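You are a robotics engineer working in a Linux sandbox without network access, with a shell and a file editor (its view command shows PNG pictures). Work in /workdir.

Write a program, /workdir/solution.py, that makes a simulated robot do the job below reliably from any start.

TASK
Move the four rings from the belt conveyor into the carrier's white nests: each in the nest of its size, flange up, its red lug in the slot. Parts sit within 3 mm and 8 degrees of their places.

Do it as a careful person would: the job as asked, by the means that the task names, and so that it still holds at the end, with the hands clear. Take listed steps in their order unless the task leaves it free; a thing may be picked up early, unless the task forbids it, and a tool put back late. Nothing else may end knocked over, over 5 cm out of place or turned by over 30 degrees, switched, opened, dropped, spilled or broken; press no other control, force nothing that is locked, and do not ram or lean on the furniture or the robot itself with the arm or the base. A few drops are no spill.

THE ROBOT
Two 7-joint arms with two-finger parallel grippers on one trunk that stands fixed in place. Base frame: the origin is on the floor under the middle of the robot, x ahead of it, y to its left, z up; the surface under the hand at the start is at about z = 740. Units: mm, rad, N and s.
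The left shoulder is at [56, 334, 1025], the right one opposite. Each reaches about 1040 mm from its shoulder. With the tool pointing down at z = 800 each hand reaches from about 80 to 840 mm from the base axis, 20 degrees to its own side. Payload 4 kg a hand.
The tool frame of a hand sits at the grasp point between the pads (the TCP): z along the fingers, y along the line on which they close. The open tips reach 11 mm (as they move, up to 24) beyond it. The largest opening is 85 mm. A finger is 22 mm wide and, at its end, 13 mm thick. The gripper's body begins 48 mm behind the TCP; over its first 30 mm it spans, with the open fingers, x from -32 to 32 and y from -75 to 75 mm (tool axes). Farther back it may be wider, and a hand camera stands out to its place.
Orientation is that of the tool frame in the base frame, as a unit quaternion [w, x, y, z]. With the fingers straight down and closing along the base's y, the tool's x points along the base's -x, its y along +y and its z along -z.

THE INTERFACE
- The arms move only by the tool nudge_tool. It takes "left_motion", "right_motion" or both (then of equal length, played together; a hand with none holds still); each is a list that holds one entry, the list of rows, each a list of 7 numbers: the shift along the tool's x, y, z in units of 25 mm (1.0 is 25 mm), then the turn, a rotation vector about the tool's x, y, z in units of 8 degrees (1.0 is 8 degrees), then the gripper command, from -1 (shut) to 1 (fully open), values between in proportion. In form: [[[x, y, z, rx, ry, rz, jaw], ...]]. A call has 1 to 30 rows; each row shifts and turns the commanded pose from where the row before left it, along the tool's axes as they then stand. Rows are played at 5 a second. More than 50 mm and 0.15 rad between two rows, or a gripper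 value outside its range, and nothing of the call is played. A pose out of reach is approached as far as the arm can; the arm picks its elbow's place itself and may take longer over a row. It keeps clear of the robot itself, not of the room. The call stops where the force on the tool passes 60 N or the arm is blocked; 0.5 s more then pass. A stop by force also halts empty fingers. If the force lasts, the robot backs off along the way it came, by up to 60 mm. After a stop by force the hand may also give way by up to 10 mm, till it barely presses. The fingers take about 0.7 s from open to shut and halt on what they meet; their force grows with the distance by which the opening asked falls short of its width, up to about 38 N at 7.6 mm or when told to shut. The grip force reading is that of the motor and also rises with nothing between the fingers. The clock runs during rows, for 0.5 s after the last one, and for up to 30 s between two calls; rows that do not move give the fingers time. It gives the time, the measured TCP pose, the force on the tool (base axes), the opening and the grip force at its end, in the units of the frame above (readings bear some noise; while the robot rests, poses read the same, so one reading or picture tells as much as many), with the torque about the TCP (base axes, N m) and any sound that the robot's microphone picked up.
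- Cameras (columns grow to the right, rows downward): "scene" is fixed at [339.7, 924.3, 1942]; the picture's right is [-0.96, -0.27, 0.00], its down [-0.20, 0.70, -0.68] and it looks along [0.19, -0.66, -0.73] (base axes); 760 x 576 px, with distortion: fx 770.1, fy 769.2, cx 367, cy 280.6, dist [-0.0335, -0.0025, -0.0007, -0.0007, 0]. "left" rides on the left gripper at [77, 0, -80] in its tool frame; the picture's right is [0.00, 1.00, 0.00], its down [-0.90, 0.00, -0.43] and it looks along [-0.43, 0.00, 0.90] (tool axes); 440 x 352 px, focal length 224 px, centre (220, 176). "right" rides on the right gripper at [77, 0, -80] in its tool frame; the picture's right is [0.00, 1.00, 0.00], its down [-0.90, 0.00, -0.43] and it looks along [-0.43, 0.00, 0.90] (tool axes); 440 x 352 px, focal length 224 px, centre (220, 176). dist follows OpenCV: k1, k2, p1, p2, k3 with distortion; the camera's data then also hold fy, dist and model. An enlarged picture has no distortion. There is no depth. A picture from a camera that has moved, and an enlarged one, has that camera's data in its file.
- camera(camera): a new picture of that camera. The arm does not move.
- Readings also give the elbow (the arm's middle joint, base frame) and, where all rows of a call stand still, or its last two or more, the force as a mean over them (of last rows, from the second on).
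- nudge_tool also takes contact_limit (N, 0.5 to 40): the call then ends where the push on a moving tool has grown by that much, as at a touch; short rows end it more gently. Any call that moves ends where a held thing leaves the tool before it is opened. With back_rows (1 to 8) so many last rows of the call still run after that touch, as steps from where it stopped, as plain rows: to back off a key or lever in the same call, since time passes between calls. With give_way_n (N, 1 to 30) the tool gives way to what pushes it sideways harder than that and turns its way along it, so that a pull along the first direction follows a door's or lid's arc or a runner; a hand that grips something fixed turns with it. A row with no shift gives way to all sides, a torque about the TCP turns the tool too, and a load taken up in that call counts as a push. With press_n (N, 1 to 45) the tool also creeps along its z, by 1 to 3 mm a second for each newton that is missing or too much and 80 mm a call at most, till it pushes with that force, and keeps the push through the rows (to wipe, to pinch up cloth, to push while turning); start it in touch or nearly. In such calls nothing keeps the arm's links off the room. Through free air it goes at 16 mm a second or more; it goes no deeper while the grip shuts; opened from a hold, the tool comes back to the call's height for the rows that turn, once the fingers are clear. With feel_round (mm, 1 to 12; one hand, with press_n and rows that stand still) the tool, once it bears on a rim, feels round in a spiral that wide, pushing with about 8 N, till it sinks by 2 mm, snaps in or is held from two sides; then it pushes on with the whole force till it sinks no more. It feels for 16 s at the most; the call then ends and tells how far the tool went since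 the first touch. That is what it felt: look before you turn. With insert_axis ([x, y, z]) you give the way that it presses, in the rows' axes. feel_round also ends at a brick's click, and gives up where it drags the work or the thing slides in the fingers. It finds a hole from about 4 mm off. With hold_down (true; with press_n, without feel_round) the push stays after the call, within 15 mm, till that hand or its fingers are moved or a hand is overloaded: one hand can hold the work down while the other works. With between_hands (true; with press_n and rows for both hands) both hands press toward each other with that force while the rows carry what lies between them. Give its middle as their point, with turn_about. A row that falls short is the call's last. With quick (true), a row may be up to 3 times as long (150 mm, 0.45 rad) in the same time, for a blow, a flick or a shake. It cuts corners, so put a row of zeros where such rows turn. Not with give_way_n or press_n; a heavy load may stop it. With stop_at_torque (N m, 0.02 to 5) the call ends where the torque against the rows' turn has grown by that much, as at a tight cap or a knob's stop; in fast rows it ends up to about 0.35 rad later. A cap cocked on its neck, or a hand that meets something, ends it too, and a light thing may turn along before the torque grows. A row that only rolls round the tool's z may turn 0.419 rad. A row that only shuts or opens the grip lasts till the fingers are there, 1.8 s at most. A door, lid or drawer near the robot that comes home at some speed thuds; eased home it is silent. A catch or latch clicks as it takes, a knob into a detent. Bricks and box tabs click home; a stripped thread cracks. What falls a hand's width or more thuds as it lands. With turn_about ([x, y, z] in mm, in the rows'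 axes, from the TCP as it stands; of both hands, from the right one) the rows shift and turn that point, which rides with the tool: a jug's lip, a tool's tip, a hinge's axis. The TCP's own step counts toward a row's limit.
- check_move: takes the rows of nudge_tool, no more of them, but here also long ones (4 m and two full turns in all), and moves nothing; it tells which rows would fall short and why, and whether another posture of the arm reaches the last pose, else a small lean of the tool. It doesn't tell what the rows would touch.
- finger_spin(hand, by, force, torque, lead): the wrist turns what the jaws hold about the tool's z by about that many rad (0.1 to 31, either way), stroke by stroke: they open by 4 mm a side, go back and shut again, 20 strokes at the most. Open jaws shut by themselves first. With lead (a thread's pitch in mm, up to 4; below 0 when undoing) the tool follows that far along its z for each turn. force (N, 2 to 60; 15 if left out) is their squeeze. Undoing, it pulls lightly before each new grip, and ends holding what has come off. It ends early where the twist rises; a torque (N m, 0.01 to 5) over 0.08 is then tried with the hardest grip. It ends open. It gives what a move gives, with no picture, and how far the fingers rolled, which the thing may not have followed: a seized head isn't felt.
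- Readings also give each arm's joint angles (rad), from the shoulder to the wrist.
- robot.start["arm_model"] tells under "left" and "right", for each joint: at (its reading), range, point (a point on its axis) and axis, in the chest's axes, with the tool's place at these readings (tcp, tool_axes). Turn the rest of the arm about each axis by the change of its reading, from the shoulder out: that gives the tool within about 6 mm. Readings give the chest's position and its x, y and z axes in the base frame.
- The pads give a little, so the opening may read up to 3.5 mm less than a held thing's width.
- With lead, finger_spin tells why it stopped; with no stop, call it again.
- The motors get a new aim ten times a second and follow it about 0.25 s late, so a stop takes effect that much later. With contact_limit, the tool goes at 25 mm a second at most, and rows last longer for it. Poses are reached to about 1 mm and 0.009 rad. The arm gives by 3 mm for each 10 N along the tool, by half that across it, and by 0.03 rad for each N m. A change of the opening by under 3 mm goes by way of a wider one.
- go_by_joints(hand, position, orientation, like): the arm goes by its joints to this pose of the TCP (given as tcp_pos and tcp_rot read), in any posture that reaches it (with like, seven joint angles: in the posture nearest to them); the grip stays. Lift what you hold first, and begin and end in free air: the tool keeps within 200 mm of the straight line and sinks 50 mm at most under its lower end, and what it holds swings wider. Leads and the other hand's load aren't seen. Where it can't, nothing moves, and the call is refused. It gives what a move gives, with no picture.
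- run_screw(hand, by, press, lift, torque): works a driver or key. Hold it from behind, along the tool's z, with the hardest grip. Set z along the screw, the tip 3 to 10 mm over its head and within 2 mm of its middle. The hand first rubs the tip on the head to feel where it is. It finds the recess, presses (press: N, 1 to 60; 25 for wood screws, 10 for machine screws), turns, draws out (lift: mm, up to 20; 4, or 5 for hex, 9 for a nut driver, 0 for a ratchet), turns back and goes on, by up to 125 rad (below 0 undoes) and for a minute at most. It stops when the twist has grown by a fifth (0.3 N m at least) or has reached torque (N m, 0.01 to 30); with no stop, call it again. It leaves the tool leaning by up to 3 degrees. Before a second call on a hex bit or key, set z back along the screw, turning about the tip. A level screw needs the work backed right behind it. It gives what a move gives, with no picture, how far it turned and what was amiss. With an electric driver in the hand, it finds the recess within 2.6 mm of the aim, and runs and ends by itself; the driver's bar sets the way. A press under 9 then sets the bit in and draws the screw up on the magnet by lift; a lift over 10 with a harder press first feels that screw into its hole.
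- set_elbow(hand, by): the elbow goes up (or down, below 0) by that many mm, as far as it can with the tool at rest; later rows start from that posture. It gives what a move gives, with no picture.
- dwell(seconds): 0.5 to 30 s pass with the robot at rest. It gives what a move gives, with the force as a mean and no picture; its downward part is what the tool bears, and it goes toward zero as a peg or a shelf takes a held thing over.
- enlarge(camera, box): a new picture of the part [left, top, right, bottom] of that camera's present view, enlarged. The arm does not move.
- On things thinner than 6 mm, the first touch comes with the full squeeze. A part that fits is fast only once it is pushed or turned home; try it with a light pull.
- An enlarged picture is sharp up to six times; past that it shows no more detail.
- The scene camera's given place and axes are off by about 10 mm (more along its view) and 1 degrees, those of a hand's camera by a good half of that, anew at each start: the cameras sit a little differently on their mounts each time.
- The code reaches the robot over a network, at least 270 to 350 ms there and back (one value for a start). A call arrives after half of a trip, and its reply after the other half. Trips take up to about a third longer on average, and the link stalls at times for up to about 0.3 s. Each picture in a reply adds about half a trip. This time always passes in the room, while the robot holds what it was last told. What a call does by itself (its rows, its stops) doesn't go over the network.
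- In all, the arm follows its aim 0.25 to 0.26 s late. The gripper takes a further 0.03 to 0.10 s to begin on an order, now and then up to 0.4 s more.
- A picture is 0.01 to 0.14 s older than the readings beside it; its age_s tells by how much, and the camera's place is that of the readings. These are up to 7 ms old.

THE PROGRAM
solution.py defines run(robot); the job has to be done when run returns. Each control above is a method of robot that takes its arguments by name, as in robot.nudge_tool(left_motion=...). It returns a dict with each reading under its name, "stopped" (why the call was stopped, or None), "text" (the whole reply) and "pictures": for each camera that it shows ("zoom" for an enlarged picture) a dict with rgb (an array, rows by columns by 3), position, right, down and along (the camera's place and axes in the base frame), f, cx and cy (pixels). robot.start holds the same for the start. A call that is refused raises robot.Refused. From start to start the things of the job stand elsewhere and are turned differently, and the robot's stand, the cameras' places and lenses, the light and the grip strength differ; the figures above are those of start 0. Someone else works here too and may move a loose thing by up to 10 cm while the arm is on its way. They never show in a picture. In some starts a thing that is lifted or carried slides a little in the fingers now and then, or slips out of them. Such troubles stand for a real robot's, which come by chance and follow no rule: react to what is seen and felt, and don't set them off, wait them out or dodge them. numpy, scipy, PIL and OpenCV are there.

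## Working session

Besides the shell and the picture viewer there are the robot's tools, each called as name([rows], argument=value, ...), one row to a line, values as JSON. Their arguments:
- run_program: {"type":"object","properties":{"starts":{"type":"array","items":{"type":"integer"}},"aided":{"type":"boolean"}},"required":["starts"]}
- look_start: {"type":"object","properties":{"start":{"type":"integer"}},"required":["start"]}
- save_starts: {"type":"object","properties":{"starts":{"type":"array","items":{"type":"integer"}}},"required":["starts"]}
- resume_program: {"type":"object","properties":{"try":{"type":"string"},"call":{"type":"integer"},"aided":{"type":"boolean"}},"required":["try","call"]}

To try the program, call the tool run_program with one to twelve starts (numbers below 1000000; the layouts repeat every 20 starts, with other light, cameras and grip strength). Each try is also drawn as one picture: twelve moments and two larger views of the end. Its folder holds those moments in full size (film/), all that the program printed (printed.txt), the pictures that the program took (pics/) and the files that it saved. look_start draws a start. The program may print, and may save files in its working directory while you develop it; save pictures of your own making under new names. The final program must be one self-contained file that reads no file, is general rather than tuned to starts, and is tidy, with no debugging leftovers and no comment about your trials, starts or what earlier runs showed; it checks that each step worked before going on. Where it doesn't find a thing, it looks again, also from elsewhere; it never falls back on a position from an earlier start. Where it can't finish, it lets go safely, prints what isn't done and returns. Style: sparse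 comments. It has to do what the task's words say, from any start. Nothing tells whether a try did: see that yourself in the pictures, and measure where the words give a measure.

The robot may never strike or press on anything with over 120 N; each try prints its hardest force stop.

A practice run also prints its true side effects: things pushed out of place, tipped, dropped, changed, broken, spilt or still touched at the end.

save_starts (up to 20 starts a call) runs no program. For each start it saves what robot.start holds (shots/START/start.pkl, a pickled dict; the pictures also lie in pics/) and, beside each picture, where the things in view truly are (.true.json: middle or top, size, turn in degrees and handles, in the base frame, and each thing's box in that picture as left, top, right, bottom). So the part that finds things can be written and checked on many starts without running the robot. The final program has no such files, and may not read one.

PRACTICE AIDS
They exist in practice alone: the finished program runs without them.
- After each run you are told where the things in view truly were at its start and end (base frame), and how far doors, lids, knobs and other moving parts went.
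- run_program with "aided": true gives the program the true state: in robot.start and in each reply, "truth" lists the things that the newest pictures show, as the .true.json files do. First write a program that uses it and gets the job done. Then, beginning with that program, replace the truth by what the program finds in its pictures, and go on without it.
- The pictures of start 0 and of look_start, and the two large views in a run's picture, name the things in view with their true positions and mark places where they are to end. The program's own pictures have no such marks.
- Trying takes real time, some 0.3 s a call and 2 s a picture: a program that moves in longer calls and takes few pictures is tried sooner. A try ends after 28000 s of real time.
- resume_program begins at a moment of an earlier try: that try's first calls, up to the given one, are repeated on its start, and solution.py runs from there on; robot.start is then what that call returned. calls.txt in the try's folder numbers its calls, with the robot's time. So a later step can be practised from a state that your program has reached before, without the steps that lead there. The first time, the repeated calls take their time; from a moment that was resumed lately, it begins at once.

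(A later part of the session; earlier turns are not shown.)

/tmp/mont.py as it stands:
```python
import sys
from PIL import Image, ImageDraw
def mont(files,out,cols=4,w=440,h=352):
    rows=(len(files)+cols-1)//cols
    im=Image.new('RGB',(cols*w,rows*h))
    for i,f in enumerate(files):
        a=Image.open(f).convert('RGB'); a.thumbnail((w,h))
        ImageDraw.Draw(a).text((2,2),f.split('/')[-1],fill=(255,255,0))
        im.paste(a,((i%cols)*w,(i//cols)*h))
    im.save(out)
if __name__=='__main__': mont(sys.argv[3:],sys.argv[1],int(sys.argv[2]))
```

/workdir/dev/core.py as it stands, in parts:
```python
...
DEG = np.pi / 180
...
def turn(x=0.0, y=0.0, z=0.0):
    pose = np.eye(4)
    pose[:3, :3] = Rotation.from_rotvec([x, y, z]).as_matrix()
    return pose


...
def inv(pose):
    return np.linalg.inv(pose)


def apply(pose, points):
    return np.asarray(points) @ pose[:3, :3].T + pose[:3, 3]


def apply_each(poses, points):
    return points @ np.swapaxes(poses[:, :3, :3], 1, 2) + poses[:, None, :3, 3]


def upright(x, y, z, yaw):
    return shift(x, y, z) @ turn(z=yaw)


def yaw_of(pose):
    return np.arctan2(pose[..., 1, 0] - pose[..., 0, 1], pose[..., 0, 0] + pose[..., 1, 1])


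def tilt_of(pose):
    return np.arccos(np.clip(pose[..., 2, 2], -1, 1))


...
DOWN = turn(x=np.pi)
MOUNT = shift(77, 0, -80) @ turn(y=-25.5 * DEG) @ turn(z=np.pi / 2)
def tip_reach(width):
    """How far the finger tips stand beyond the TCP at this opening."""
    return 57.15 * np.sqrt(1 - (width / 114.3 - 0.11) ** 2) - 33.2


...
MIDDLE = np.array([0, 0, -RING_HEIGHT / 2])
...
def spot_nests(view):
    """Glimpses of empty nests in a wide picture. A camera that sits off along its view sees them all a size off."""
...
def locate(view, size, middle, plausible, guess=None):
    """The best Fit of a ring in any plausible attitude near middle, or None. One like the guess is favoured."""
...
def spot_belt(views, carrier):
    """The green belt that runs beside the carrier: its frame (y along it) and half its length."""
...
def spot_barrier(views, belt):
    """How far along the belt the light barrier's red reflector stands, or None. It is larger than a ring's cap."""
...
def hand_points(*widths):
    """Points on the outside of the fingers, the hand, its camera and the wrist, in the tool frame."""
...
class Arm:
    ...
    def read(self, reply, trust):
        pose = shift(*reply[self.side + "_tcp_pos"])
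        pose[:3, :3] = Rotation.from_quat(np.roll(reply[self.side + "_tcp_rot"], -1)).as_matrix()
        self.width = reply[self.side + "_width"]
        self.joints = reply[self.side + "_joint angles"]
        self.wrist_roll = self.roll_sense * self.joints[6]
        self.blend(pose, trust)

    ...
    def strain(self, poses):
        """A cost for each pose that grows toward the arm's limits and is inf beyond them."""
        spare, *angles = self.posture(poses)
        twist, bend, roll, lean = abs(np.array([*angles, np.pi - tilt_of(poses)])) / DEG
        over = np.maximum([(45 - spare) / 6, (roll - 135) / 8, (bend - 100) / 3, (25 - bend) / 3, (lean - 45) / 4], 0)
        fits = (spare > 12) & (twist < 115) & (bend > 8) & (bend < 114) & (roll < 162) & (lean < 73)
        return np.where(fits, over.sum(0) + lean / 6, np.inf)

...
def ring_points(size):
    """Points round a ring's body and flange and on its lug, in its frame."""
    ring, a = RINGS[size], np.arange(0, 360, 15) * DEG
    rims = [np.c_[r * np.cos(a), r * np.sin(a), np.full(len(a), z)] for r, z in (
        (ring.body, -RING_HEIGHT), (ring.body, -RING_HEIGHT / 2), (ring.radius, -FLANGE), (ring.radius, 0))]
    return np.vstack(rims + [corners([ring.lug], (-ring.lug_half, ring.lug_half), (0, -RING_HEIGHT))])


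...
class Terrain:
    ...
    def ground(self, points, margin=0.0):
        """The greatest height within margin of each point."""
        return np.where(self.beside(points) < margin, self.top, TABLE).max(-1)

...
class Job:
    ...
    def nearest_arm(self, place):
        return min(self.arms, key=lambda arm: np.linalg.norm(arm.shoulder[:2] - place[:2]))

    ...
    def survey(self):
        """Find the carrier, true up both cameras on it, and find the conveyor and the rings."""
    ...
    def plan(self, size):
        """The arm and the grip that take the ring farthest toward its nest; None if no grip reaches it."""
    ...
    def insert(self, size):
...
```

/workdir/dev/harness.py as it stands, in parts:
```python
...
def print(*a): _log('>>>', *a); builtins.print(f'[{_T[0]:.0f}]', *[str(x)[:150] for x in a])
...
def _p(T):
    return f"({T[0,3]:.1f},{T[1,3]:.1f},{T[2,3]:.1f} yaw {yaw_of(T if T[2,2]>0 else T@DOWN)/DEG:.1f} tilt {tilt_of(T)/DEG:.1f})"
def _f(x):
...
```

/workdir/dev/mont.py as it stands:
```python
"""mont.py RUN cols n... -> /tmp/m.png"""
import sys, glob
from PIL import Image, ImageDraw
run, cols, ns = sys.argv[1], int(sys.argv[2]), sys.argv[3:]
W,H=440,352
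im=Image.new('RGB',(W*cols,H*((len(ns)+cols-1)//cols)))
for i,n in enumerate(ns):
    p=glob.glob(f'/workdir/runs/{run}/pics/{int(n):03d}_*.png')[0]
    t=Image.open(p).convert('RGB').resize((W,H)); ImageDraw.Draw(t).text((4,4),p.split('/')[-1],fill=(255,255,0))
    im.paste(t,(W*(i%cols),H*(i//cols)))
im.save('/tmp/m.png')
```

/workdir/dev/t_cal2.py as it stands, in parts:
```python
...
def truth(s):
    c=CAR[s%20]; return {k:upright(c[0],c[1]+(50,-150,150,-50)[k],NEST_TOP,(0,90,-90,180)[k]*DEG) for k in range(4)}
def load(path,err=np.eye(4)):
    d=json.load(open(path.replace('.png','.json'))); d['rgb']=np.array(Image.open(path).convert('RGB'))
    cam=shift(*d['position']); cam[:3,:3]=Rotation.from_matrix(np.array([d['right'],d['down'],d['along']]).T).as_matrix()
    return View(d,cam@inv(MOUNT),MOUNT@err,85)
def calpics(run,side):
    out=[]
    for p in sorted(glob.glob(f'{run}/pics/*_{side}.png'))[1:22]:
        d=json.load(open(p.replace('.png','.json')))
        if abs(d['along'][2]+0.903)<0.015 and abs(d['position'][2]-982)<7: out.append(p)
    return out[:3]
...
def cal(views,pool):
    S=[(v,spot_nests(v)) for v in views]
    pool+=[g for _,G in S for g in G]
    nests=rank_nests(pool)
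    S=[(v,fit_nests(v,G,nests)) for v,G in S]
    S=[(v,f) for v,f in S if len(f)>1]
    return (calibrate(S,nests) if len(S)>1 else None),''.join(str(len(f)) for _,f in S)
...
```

View /tmp/m.png

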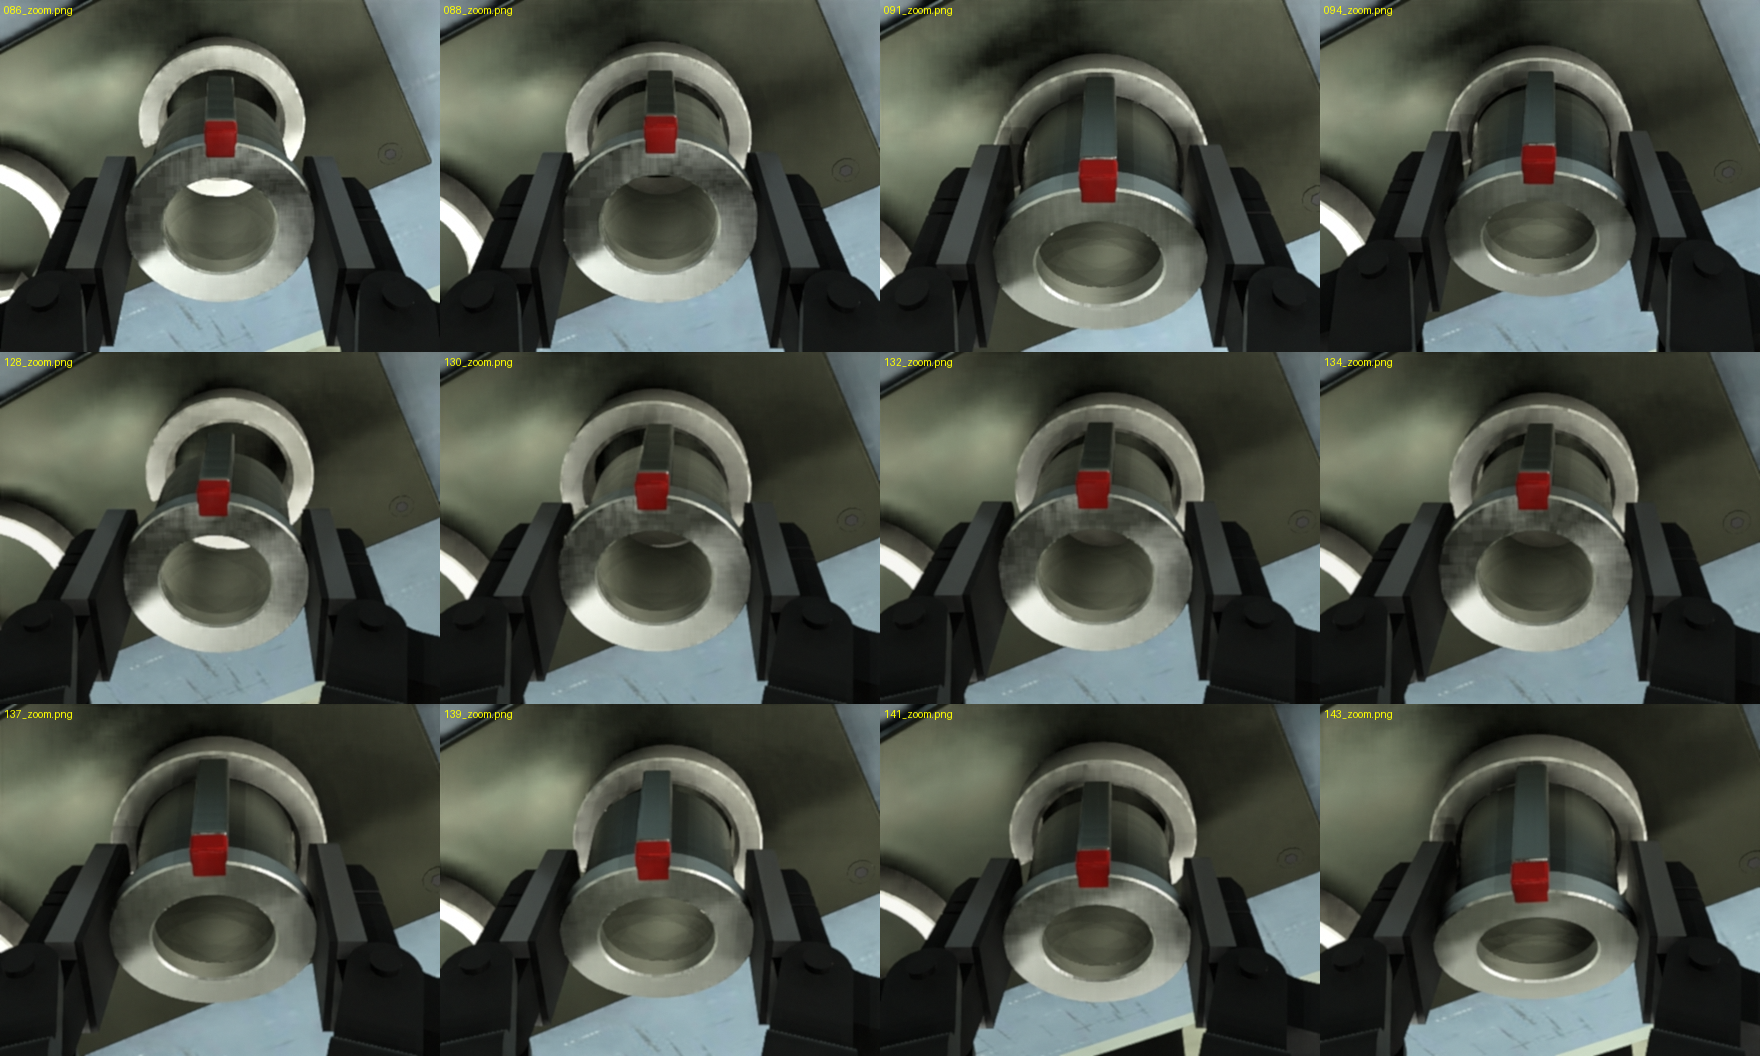

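```bash
cd /workdir/dev; cat > /tmp/t.py <<'EOF'
import sys; sys.path.insert(0,'/workdir/dev')
from t_cal2 import *
run='../runs/040_start712'
for n in ['000_left','000_right','004_left','007_left','010_left','022_right','025_right','027_right','110_right','164_right','221_right']:
    v=load(f'{run}/pics/{n}.png')
    print(n,[(g.pose[:2,3].round().tolist(),round(yaw_of(g.pose)/DEG),round(float(g.quality),2),round(g.midway,1)) for g in spot_nests(v)])
EOF
python3 /tmp/t.py | sed 's/np.float64//g'; python3 mont.py 040_start712 4 004 007 010 022 025 027 110 164 111 112 113 165
```

```text
000_left [([458.0, -152.0], 179, 0.77, (29.9)), ([458.0, -51.0], -1, 0.65, (21.0)), ([457.0, 50.0], -90, 0.92, (27.0)), ([457.0, 50.0], -90, 0.8, (27.2))]
000_right [([448.0, -259.0], 90, 0.85, (22.9)), ([449.0, -258.0], 90, 0.82, (23.1)), ([448.0, -162.0], 177, 0.7, (28.8)), ([448.0, -64.0], -2, 0.66, (20.1))]
004_left [([458.0, -255.0], 92, 0.72, (23.8)), ([457.0, -254.0], 91, 0.82, (24.1)), ([458.0, -153.0], -178, 0.78, (30.1)), ([458.0, -153.0], -179, 0.8, (30.2)), ([458.0, -51.0], -1, 0.72, (21.1)), ([458.0, 51.0], -90, 0.79, (26.9)), ([458.0, 51.0], -90, 0.79, (27.1))]
007_left [([453.0, -148.0], 180, 0.79, (30.0)), ([453.0, -148.0], -180, 0.85, (30.1)), ([453.0, -46.0], -1, 0.66, (21.0)), ([453.0, 55.0], -91, 0.71, (26.9)), ([453.0, 55.0], -91, 0.69, (27.0))]
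010_left [([452.0, -153.0], 178, 0.75, (30.0)), ([452.0, -153.0], 179, 0.7, (30.1)), ([452.0, -52.0], 0, 0.59, (21.1)), ([452.0, -52.0], 1, 0.51, (21.2)), ([453.0, 50.0], -92, 0.7, (26.9)), ([452.0, 50.0], -90, 0.64, (27.0))]
022_right [([445.0, -249.0], -29, 0.69, (22.6)), ([445.0, -248.0], -28, 0.66, (22.9)), ([445.0, -152.0], -176, 0.58, (28.0)), ([445.0, -152.0], -178, 0.73, (28.3)), ([445.0, -153.0], -179, 0.54, (28.4)), ([445.0, -56.0], 1, 0.67, (20.0)), ([445.0, 40.0], -92, 0.72, (25.4)), ([445.0, 40.0], -91, 0.72, (25.7))]
025_right [([455.0, -44.0], 1, 0.73, (19.8)), ([455.0, -139.0], -178, 0.73, (28.3)), ([455.0, -139.0], -180, 0.72, (28.4)), ([455.0, 53.0], -90, 0.54, (25.7))]
027_right [([467.0, -153.0], 178, 0.8, (28.3)), ([467.0, -152.0], 179, 0.77, (28.4)), ([467.0, -57.0], -2, 0.67, (19.9)), ([467.0, 39.0], -88, 0.71, (25.2)), ([467.0, 39.0], -90, 0.7, (25.3))]
110_right [([462.0, -240.0], 91, 0.69, (23.0)), ([462.0, -240.0], 91, 0.63, (23.2)), ([462.0, -142.0], -179, 0.85, (29.0)), ([462.0, -142.0], -180, 0.82, (29.2)), ([462.0, 54.0], -89, 0.69, (26.0)), ([462.0, 55.0], -90, 0.68, (26.1))]
164_right [([464.0, -239.0], 94, 0.69, (23.0)), ([464.0, -239.0], 90, 0.68, (23.1)), ([464.0, -141.0], -179, 0.85, (28.9)), ([464.0, -141.0], -180, 0.78, (29.1)), ([464.0, 55.0], -89, 0.7, (26.0)), ([464.0, 55.0], -90, 0.65, (26.0))]
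221_right [([465.0, -239.0], 87, 0.69, (23.0)), ([465.0, -239.0], 91, 0.58, (23.1)), ([465.0, -141.0], -179, 0.86, (28.9)), ([465.0, -141.0], -180, 0.76, (29.1)), ([465.0, 54.0], -89, 0.69, (25.9)), ([465.0, 54.0], -91, 0.73, (26.0))]
```

View /tmp/m.png

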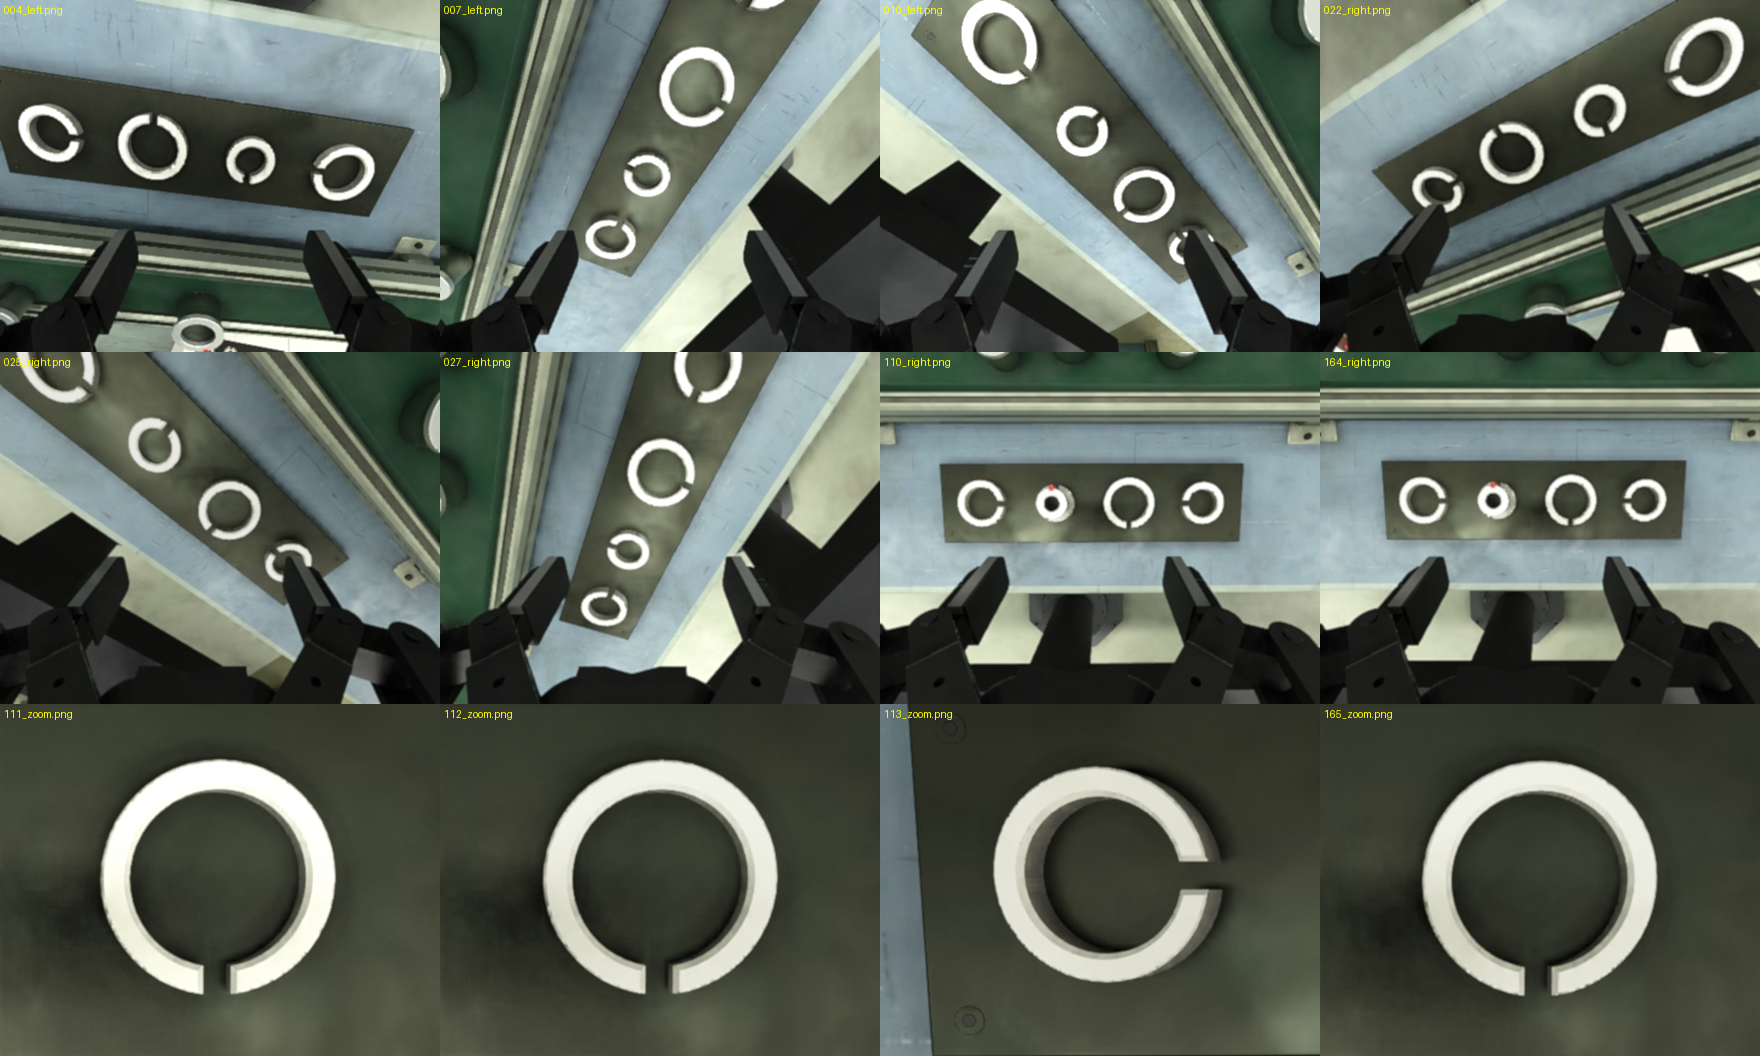

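View /workdir/runs/040_start722/film.png

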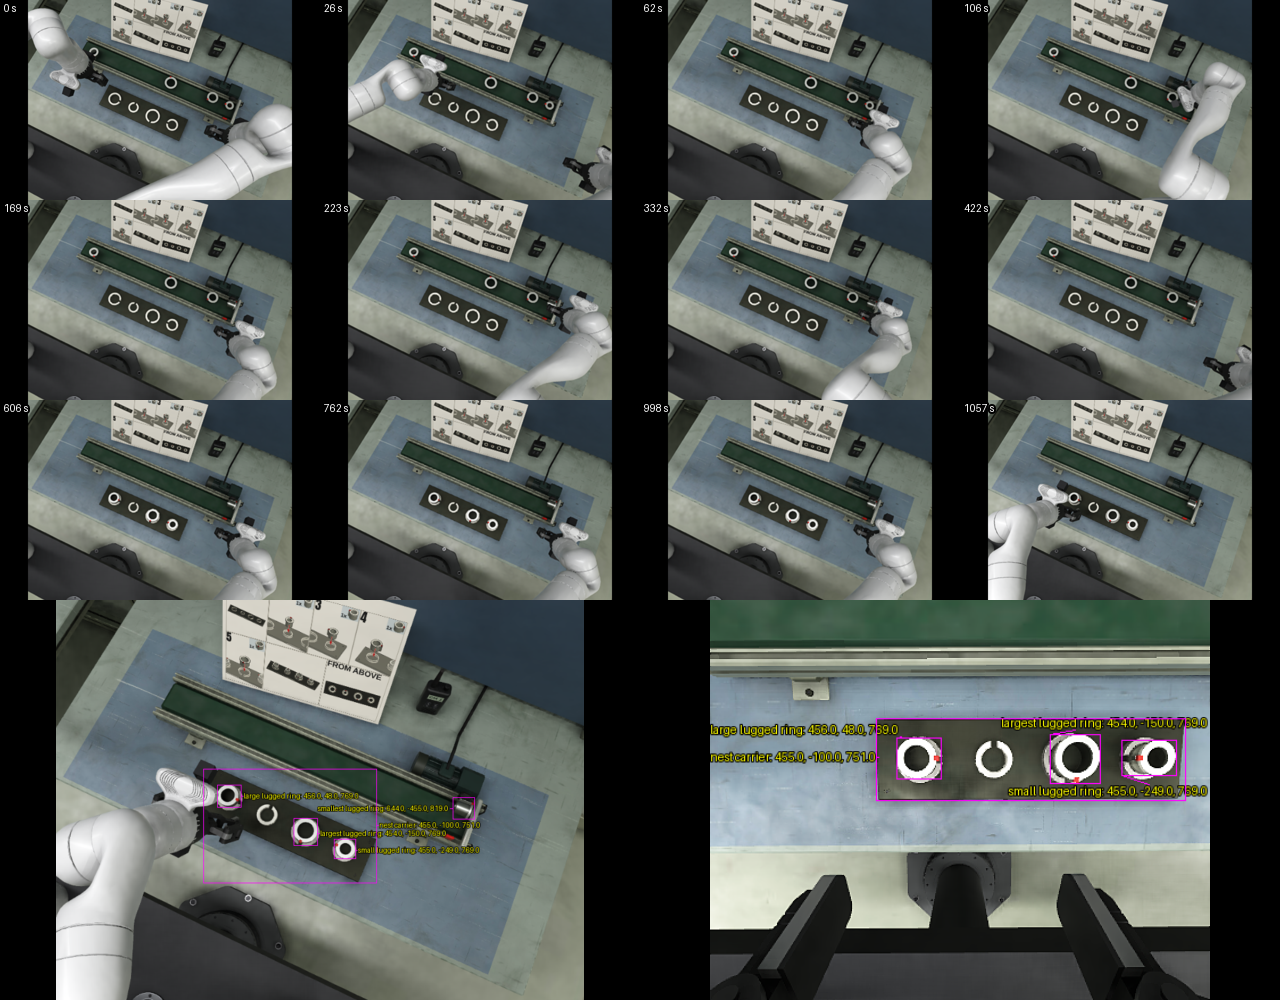

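```bash
cd /workdir/runs; ls 040_start722/pics | grep png | head -70 | tr '\n' ' '; echo; sed -n 25,130p 040_start722/calls.txt | awk '{printf "%s:%s:%s ", $1,$2,substr($4,1,3)}'
```

```text
000_left.png 000_right.png 000_scene.png 004_left.png 007_left.png 010_left.png 013_left.png 014_zoom.png 015_zoom.png 018_left.png 022_right.png 025_right.png 028_right.png 031_right.png 032_zoom.png 033_zoom.png 036_right.png 037_zoom.png 040_right.png 041_zoom.png 046_zoom.png 050_zoom.png 060_right.png 061_zoom.png 062_zoom.png 064_zoom.png 066_zoom.png 067_zoom.png 069_zoom.png 070_zoom.png 073_right.png 074_zoom.png 077_right.png 078_zoom.png 079_zoom.png 080_zoom.png 082_zoom.png 083_zoom.png 085_zoom.png 086_zoom.png 089_right.png 090_zoom.png 093_right.png 094_zoom.png 095_zoom.png 096_zoom.png 097_zoom.png 100_right.png 101_zoom.png 102_zoom.png 104_zoom.png 105_zoom.png 106_zoom.png 108_zoom.png 110_right.png 111_zoom.png 114_right.png 115_zoom.png 116_zoom.png 117_zoom.png 118_zoom.png 119_zoom.png 121_zoom.png 122_zoom.png 124_right.png 125_zoom.png 128_right.png 129_zoom.png 130_zoom.png 131_zoom.png 
25:62.2:nud 26:62.6:cam 27:63.1:enl 28:73.2:nud 29:73.6:cam 30:74.2:enl 31:84.8:che 32:86.2:nud 33:87.9:nud 34:88.3:enl 35:100.0:nud 36:101.4:nud 37:101.8:enl 38:103.0:che 39:106.3:nud 40:107.5:nud 41:108.8:nud 42:110.5:nud 43:112.3:nud 44:117.4:nud 45:117.7:cam 46:118.3:enl 47:119.5:enl 48:126.6:enl 49:132.9:enl 50:139.8:enl 51:145.0:enl 52:150.4:enl 53:157.4:nud 54:157.8:cam 55:158.3:enl 56:168.8:nud 57:169.1:cam 58:169.7:enl 59:170.9:enl 60:178.1:enl 61:185.3:enl 62:192.3:enl 63:197.5:enl 64:207.1:enl 65:213.8:nud 66:214.2:cam 67:214.7:enl 68:222.3:nud 69:222.7:cam 70:223.2:enl 71:228.0:enl 72:231.9:enl 73:237.7:enl 74:246.7:nud 75:247.1:cam 76:247.6:enl 77:253.3:enl 78:258.2:enl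 79:262.7:enl 80:268.8:enl 81:275.6:enl 82:282.3:nud 83:282.7:cam 84:283.2:enl 85:295.5:nud 86:295.8:cam 87:296.4:enl 88:297.6:enl 89:303.3:enl 90:309.0:enl 91:314.3:enl 92:319.6:enl 93:324.4:enl 94:330.4:nud 95:330.8:cam 96:331.3:enl 97:334.9:nud 98:335.2:cam 99:335.8:enl 100:336.9:enl 101:340.8:enl 102:345.8:enl 103:350.5:enl 104:355.7:enl 105:360.9:enl 106:367.7:nud 107:368.0:cam 108:368.6:enl 109:378.0:nud 110:378.3:cam 111:378.9:enl 112:384.2:enl 113:389.2:enl 114:394.6:enl 115:398.8:enl 116:404.0:enl 117:409.8:nud 118:410.2:cam 119:410.7:enl 120:422.2:nud 121:427.4:nud 122:427.8:cam 123:428.4:enl 124:430.4:che 125:431.7:nud 126:433.9:nud 127:434.3:enl 128:436.7:nud 129:438.1:nud 130:438.5:enl 
```

```bash
cd /workdir/dev; python3 mont.py 040_start722 3 041 046 050 060 073 074
```

```text
(no output)
```

View /tmp/m.png

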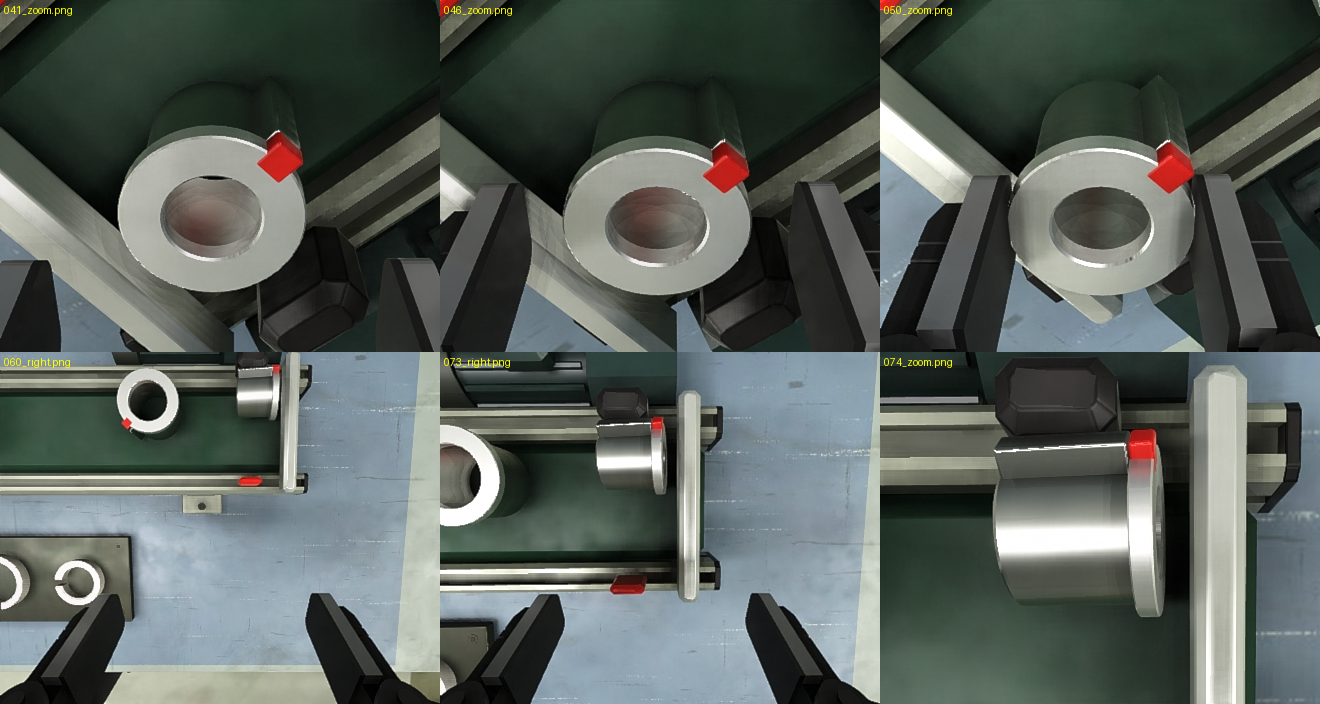

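```bash
cd /workdir/dev; cat t_plan.py | head -40; cat > off.py <<'EOF'
"""Offline rebuild of a run's survey."""
from t_cal2 import *
class Fake:
    Refused = RuntimeError
    def __init__(s, start): s.start = pickle.load(open(f'../shots/{start%20}/start.pkl','rb'))
def rebuild(run):
    run='../runs/'+run; s=int(run.split('start')[1]); job=Job(Fake(s)); job.nests=truth(s); err={}; views=[]
    for side in ('left','right'):
        pics=calpics(run,side)
        res,_=cal([load(p) for p in pics],[])
        err[side]=res[0] if res else np.eye(4)
        allp=sorted(glob.glob(f'{run}/pics/*_{side}.png')); i=allp.index(pics[-1])
        views+=[load(p,err[side]) for p in allp[i+1:i+3]]
    job.belt,job.belt_half=spot_belt(views,job.carrier); job.barrier=spot_barrier(views,job.belt)
    for arm in job.arms: arm.mount=MOUNT@err[arm.side]
    return job,lambda n,side: load(glob.glob(f'{run}/pics/{n:03d}_*.png')[0],err[side])
def P(T): return f"({T[0,3]:.1f},{T[1,3]:.1f},{T[2,3]:.1f} yaw {yaw_of(T if T[2,2]>0 else T@DOWN)/DEG:.1f} tilt {tilt_of(T)/DEG:.1f})"
EOF
cat > /tmp/t.py <<'EOF'
import sys; sys.path.insert(0,'/workdir/dev')
from off import *
job,pic=rebuild('040_start722')
print(P(job.belt),job.belt_half,job.barrier)
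v=pic(74,'right'); T=job.terrain(0)
fit=locate(v,0,np.array([644,-455,819.]),lambda p:True)
print(fit.quality,P(fit.pose),apply(fit.pose,MIDDLE),apply(inv(job.belt)@fit.pose,MIDDLE))
pts=apply(fit.pose,ring_points(0)); print((pts[:,2]-T.ground(pts)).min(), apply(inv(job.belt),pts).min(0), apply(inv(job.belt),pts).max(0))
job.rings={0:fit.pose,2:upright(632,-363,834,135*DEG)}
pickle.dump((job.belt,job.belt_half,job.barrier,job.nests,job.rings),open('case722.pkl','wb'))
print(job.plan(0))
size=0; self=job
terrain, middle = self.terrain(size), apply(self.rings[size], MIDDLE)
points, arm, options = apply(self.rings[size], ring_points(size)), self.nearest_arm(middle), []
ways = [apply(turn(z=angle), [1, 0, 0]) for angle in np.arange(0, 360, 30) * DEG]
for way, side in itertools.product(ways, (0, np.pi)):
    start, yaw = middle - way * (((middle - points) @ way).max() + 15), np.arctan2(way[1], way[0]) + side
    tools = np.array([upright(*start + way * step, yaw) @ DOWN for step in (0, 15, 30)])
    swept, moved = apply_each(tools, hand_points(0.0)), points + 25 * way
    tools[:, 2, 3] += max((terrain.ground(swept, 4) + 3 - swept[..., 2]).max(), tip_reach(0) - 8)
    bite = points[:, 2].max() - tools[0, 2, 3] + tip_reach(0)
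    print(way.round(1), round(side), 'bite %.1f'%bite, 'sink %.1f'%(moved[:, 2] - terrain.ground(moved)).min(), arm.strain(tools).max())
EOF
python3 /tmp/t.py
```

```text
import json, re, time, sys
from core import *
np.set_printoptions(precision=1, suppress=True)
txt=open('../runs/002_start4/printed.txt').read().split('\n')[1]
import pickle
class R: Refused=KeyError
def mk(s):
    r=R(); r.start=pickle.load(open(f'../shots/{s}/start.pkl','rb')); r.start['arm_model']=json.loads(txt)
    r.check_move=lambda **k: {'text':''}
    T={}
    for c in ('scene','left','right'):
        for t in json.load(open(f'../shots/{s}/pics/000_{c}.true.json'))['things']: T[t['name']]=t
    j=Job(r); c=T['nest carrier']['centre']
    j.nests={k:upright(c[0],c[1]+(50,-150,150,-50)[k],NEST_TOP,(0,90,-90,180)[k]*DEG) for k in range(4)}
    j.rings={k:upright(*T[NAMES[k]+' lugged ring']['centre'][:2],834,T[NAMES[k]+' lugged ring']['yaw']*DEG) for k in range(4)}
    j.belt=upright(c[0]+160,c[1],BELT,0); j.belt_half=385; j.barrier=-350
    return j
if __name__=='__main__':
  for s in range(20):
    j=mk(s);o=[];t0=time.time()
    for k in range(4):
        try:
            p=j.plan(k);j.arm=p.arm;st,g,r=j.way(k,p.grip.hold,p.tool,(SEAT,STAND,LIE))
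            o.append(f"{p.arm.side[0]} c{p.grip.cost:.0f} l{tilt_of(p.tool@DOWN)/DEG:.0f} st{len(st)} n{len(r)} z{max(x[2,3] for x in r):.0f}")
        except Setback as e: o.append('FAIL')
        j.rings[k]=j.seat(k)
    print(s,' | '.join(o),f'{time.time()-t0:.1f}s')Traceback (most recent call last):
  File "/tmp/t.py", line 3, in <module>
    job,pic=rebuild('040_start722')
            ~~~~~~~^^^^^^^^^^^^^^^^
  File "/workdir/dev/off.py", line 7, in rebuild
    run='../runs/'+run; s=int(run.split('start')[1]); job=Job(Fake(s)); job.nests=truth(s); err={}; views=[]
                                                          ~~~^^^^^^^^^
  File "/workdir/dev/core.py", line 990, in __init__
    self.arms = [Arm(robot, side) for side in ("left", "right")]
                 ~~~^^^^^^^^^^^^^
  File "/workdir/dev/core.py", line 746, in __init__
    model = robot.start["arm_model"][side]
            ~~~~~~~~~~~^^^^^^^^^^^^^
KeyError: 'arm_model'
```

```bash
cd /workdir/dev; python3 - <<'EOF'
s=open('off.py').read()
s=s.replace("""    def __init__(s, start): s.start = pickle.load(open(f'../shots/{start%20}/start.pkl','rb'))
""","""    def __init__(s, start):
        s.start = pickle.load(open(f'../shots/{start%20}/start.pkl','rb'))
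        s.start['arm_model']=json.loads(open('../runs/002_start4/printed.txt').read().split('\\n')[1])
    def check_move(s, **k): return {'text':''}
""")
open('off.py','w').write(s)
EOF
python3 /tmp/t.py
```

```text
(617.5,-92.5,800.0 yaw 0.0 tilt 0.0) 382.5 -359.3581169767108
0.5703352165500604 (644.5,-471.6,822.3 yaw 25.8 tilt 92.8) [ 643.5 -454.7  823.1] [  26.  -362.2   23.1]
-8.93411003652352 [   8.  -380.6    3.4] [  48.4 -343.5   41.3]
None
[1. 0. 0.] 0 bite 26.2 sink -22.8 0.0
[1. 0. 0.] 3 bite 26.2 sink -22.8 inf
[0.9 0.5 0. ] 0 bite 16.3 sink -26.6 0.0
[0.9 0.5 0. ] 3 bite 16.3 sink -26.6 0.35142297066775935
[0.5 0.9 0. ] 0 bite 8.3 sink -26.5 0.0
[0.5 0.9 0. ] 3 bite 8.3 sink -26.5 1.42295607708599e-07
[0. 1. 0.] 0 bite 8.3 sink -19.2 0.0
[0. 1. 0.] 3 bite 8.3 sink -19.2 0.0
[-0.5  0.9  0. ] 0 bite 8.3 sink 3.4 0.0
[-0.5  0.9  0. ] 3 bite 8.3 sink 3.4 0.0
[-0.9  0.5  0. ] 0 bite 8.3 sink 3.4 inf
[-0.9  0.5  0. ] 3 bite 8.3 sink 3.4 0.0
[-1.  0.  0.] 0 bite 8.3 sink 3.4 inf
[-1.  0.  0.] 3 bite -29.1 sink 3.4 0.0
[-0.9 -0.5  0. ] 0 bite 8.3 sink -18.6 0.7440941180471694
[-0.9 -0.5  0. ] 3 bite -29.1 sink -18.6 0.0
[-0.5 -0.9  0. ] 0 bite 8.3 sink -18.6 0.0
[-0.5 -0.9  0. ] 3 bite 8.3 sink -18.6 0.0
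[-0. -1.  0.] 0 bite 8.3 sink -18.4 0.0
[-0. -1.  0.] 3 bite 8.3 sink -18.4 0.0
[ 0.5 -0.9  0. ] 0 bite 8.3 sink -20.8 0.0
[ 0.5 -0.9  0. ] 3 bite 8.3 sink -20.8 0.0
[ 0.9 -0.5  0. ] 0 bite 26.2 sink -21.9 0.0
[ 0.9 -0.5  0. ] 3 bite 26.2 sink -21.9 3.2928206269685956
```

```bash
cd /workdir/runs; ls 040_start721/pics | grep png | sed -n '95,230p' | tr '\n' ' '; echo; sed -n 250,460p 040_start721/calls.txt | awk '{printf "%s:%s:%s ", $1,$2,substr($4,1,3)}'
```

```text
248_zoom.png 253_zoom.png 256_zoom.png 259_zoom.png 266_zoom.png 268_right.png 269_zoom.png 273_zoom.png 276_zoom.png 280_zoom.png 282_zoom.png 284_zoom.png 286_zoom.png 289_zoom.png 292_left.png 293_zoom.png 297_zoom.png 300_zoom.png 309_left.png 310_zoom.png 313_left.png 314_zoom.png 318_zoom.png 321_zoom.png 324_zoom.png 326_zoom.png 328_zoom.png 331_zoom.png 334_zoom.png 337_zoom.png 339_left.png 340_zoom.png 345_zoom.png 348_zoom.png 351_zoom.png 353_zoom.png 355_zoom.png 358_zoom.png 361_zoom.png 363_left.png 364_zoom.png 365_zoom.png 366_zoom.png 367_zoom.png 368_zoom.png 369_zoom.png 372_left.png 373_zoom.png 375_left.png 376_zoom.png 380_zoom.png 383_zoom.png 386_zoom.png 393_zoom.png 397_right.png 398_zoom.png 402_zoom.png 404_right.png 405_zoom.png 409_zoom.png 412_right.png 413_zoom.png 417_zoom.png 419_right.png 420_zoom.png 424_zoom.png 426_right.png 427_zoom.png 431_zoom.png 444_left.png 445_zoom.png 446_zoom.png 450_right.png 451_zoom.png 455_zoom.png 458_right.png 459_zoom.png 463_zoom.png 465_right.png 466_zoom.png 470_zoom.png 472_right.png 473_zoom.png 477_zoom.png 479_right.png 480_zoom.png 484_zoom.png 497_left.png 498_zoom.png 499_zoom.png 503_right.png 504_zoom.png 508_zoom.png 513_zoom.png 522_left.png 523_zoom.png 524_zoom.png 525_zoom.png 526_zoom.png 527_zoom.png 529_left.png 530_zoom.png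 533_left.png 534_zoom.png 538_zoom.png 541_zoom.png 544_zoom.png 550_zoom.png 553_right.png 554_zoom.png 559_zoom.png 562_zoom.png 566_zoom.png 568_zoom.png 570_zoom.png 572_zoom.png 574_zoom.png 576_zoom.png 578_zoom.png 581_zoom.png 584_right.png 585_zoom.png 586_zoom.png 589_left.png 590_zoom.png 591_zoom.png 
250:657.7:cam 251:658.1:enl 252:659.4:che 253:660.5:nud 254:662.8:nud 255:663.0:enl 256:665.1:nud 257:666.6:nud 258:667.1:enl 259:672.8:che 260:687.4:nud 261:688.6:nud 262:690.0:nud 263:691.6:nud 264:693.4:nud 265:696.9:nud 266:697.2:cam 267:701.2:enl 268:710.8:nud 269:711.1:cam 270:711.6:enl 271:712.7:che 272:713.9:nud 273:716.3:nud 274:716.6:enl 275:718.8:nud 276:720.3:nud 277:720.6:enl 278:721.5:che 279:729.0:nud 280:729.4:enl 281:739.2:nud 282:739.5:enl 283:747.7:nud 284:747.9:enl 285:756.1:nud 286:756.4:enl 287:765.6:nud 288:767.8:nud 289:768.1:enl 290:778.4:nud 291:780.3:nud 292:780.6:enl 293:791.9:nud 294:792.1:cam 295:792.6:enl 296:800.1:che 297:801.3:nud 298:803.5:nud 299:803.8:enl 300:814.0:nud 301:815.4:nud 302:815.7:enl 303:823.4:che 304:837.2:nud 305:837.5:enl 306:839.6:nud 307:839.8:enl 308:841.5:nud 309:841.8:enl 310:845.5:nud 311:845.8:enl 312:853.7:nud 313:855.5:nud 314:855.8:enl 315:866.2:nud 316:866.5:cam 317:867.0:enl 318:874.0:enl 319:878.4:enl 320:883.0:enl 321:885.9:enl 322:890.0:enl 323:895.1:nud 324:895.4:cam 325:895.9:enl 326:904.7:nud 327:905.1:cam 328:905.5:enl 329:914.9:che 330:916.3:nud 331:918.9:nud 332:919.2:enl 333:925.8:nud 334:927.2:nud 335:927.5:enl 336:932.6:che 337:940.2:nud 338:940.5:enl 339:944.7:che 340:946.0:nud 341:949.3:nud 342:950.6:nud 343:952.6:nud 344:952.9:enl 345:961.8:nud 346:968.8:nud 347:970.3:nud 348:970.6:cam 349:971.0:enl 350:972.6:che 351:973.8:nud 352:976.1:nud 353:976.4:enl 354:984.8:nud 355:985.1:cam 356:985.6:enl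 357:987.2:che 358:988.5:nud 359:990.9:nud 360:991.2:enl 361:1000.1:nud 362:1000.4:cam 363:1000.9:enl 364:1002.3:che 365:1003.5:nud 366:1005.9:nud 367:1006.2:enl 368:1015.5:nud 369:1015.8:cam 370:1016.2:enl 371:1018.0:che 372:1019.3:nud 373:1021.7:nud 374:1022.0:enl 375:1030.3:nud 376:1030.6:cam 377:1031.1:enl 378:1032.5:che 379:1033.7:nud 380:1036.1:nud 381:1036.4:enl 382:1050.1:nud 383:1051.7:nud 384:1055.3:nud 385:1058.1:nud 386:1061.1:nud 387:1063.0:nud 388:1064.2:nud 389:1065.4:nud 390:1066.8:nud 391:1068.7:nud 392:1072.4:nud 393:1072.7:cam 394:1073.1:enl 395:1078.2:enl 396:1086.8:nud 397:1093.7:nud 398:1095.5:nud 399:1095.8:cam 400:1096.2:enl 401:1097.5:che 402:1098.7:nud 403:1101.1:nud 404:1101.4:enl 405:1111.2:nud 406:1111.5:cam 407:1111.9:enl 408:1113.3:che 409:1114.5:nud 410:1117.0:nud 411:1117.2:enl 412:1127.2:nud 413:1127.5:cam 414:1128.0:enl 415:1129.3:che 416:1130.5:nud 417:1132.9:nud 418:1133.2:enl 419:1144.4:nud 420:1144.7:cam 421:1145.1:enl 422:1146.5:che 423:1147.9:nud 424:1150.3:nud 425:1150.6:enl 426:1162.0:nud 427:1162.3:cam 428:1162.7:enl 429:1164.2:che 430:1165.4:nud 431:1167.8:nud 432:1168.1:enl 433:1184.1:nud 434:1186.1:nud 435:1191.9:nud 436:1194.8:nud 437:1197.6:nud 438:1199.4:nud 439:1200.7:nud 440:1202.0:nud 441:1203.6:nud 442:1205.4:nud 443:1211.3:nud 444:1211.6:cam 445:1212.0:enl 446:1216.3:enl 447:1225.5:nud 448:1232.8:nud 449:1234.4:nud 450:1234.7:cam 451:1235.1:enl 452:1236.5:che 453:1237.7:nud 454:1240.0:nud 455:1240.3:enl 456:1248.2:nud 457:1249.9:nud 458:1251.2:nud 459:1251.5:enl 460:1252.4:che 
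```

View /workdir/runs/040_start721/film.png

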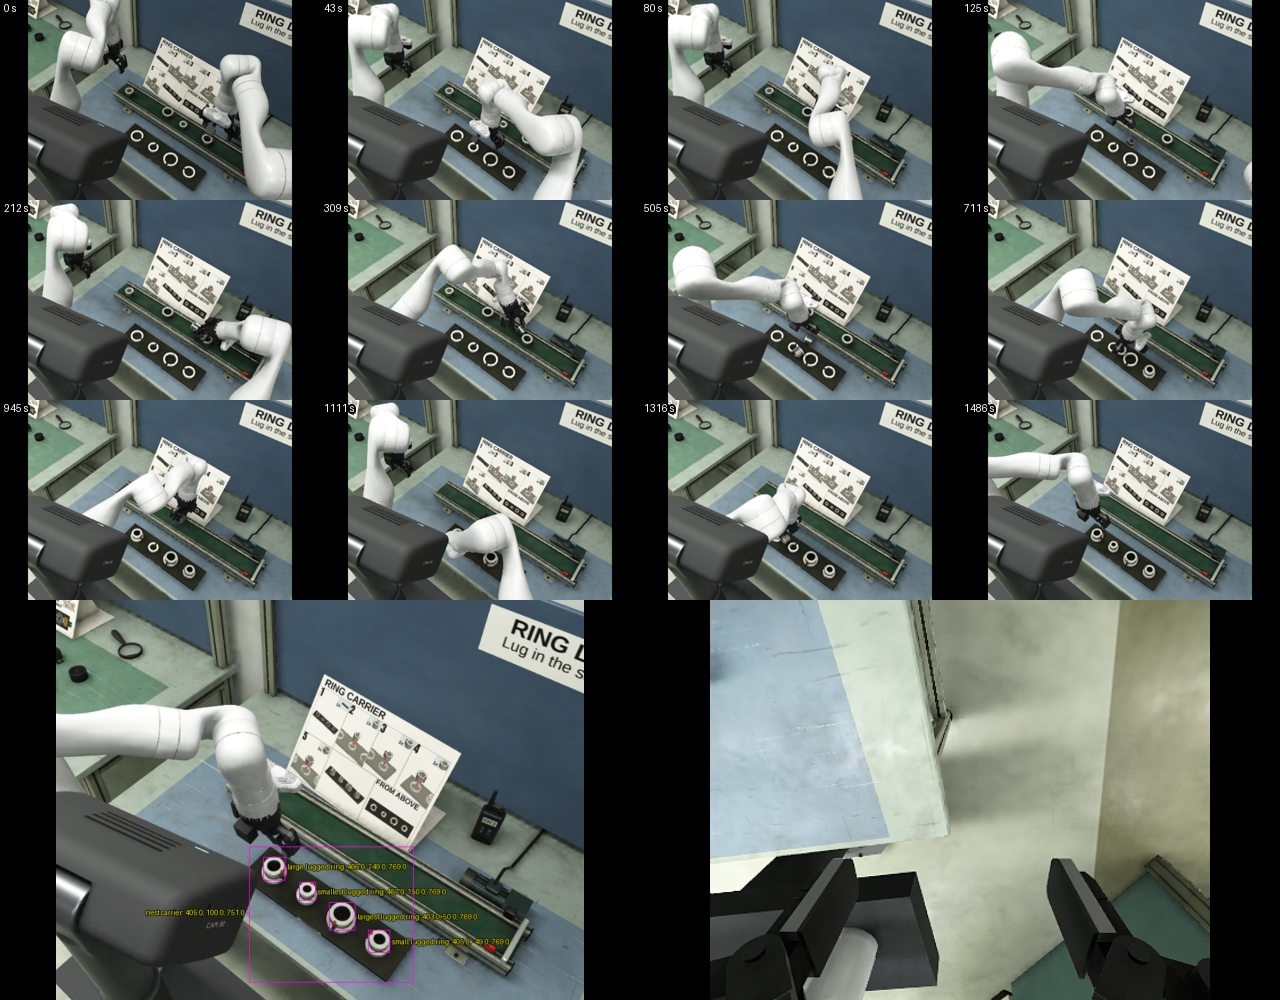

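```bash
cd /workdir/dev; python3 mont.py 040_start721 3 398 402 409 451 455 508
```

```text
(no output)
```

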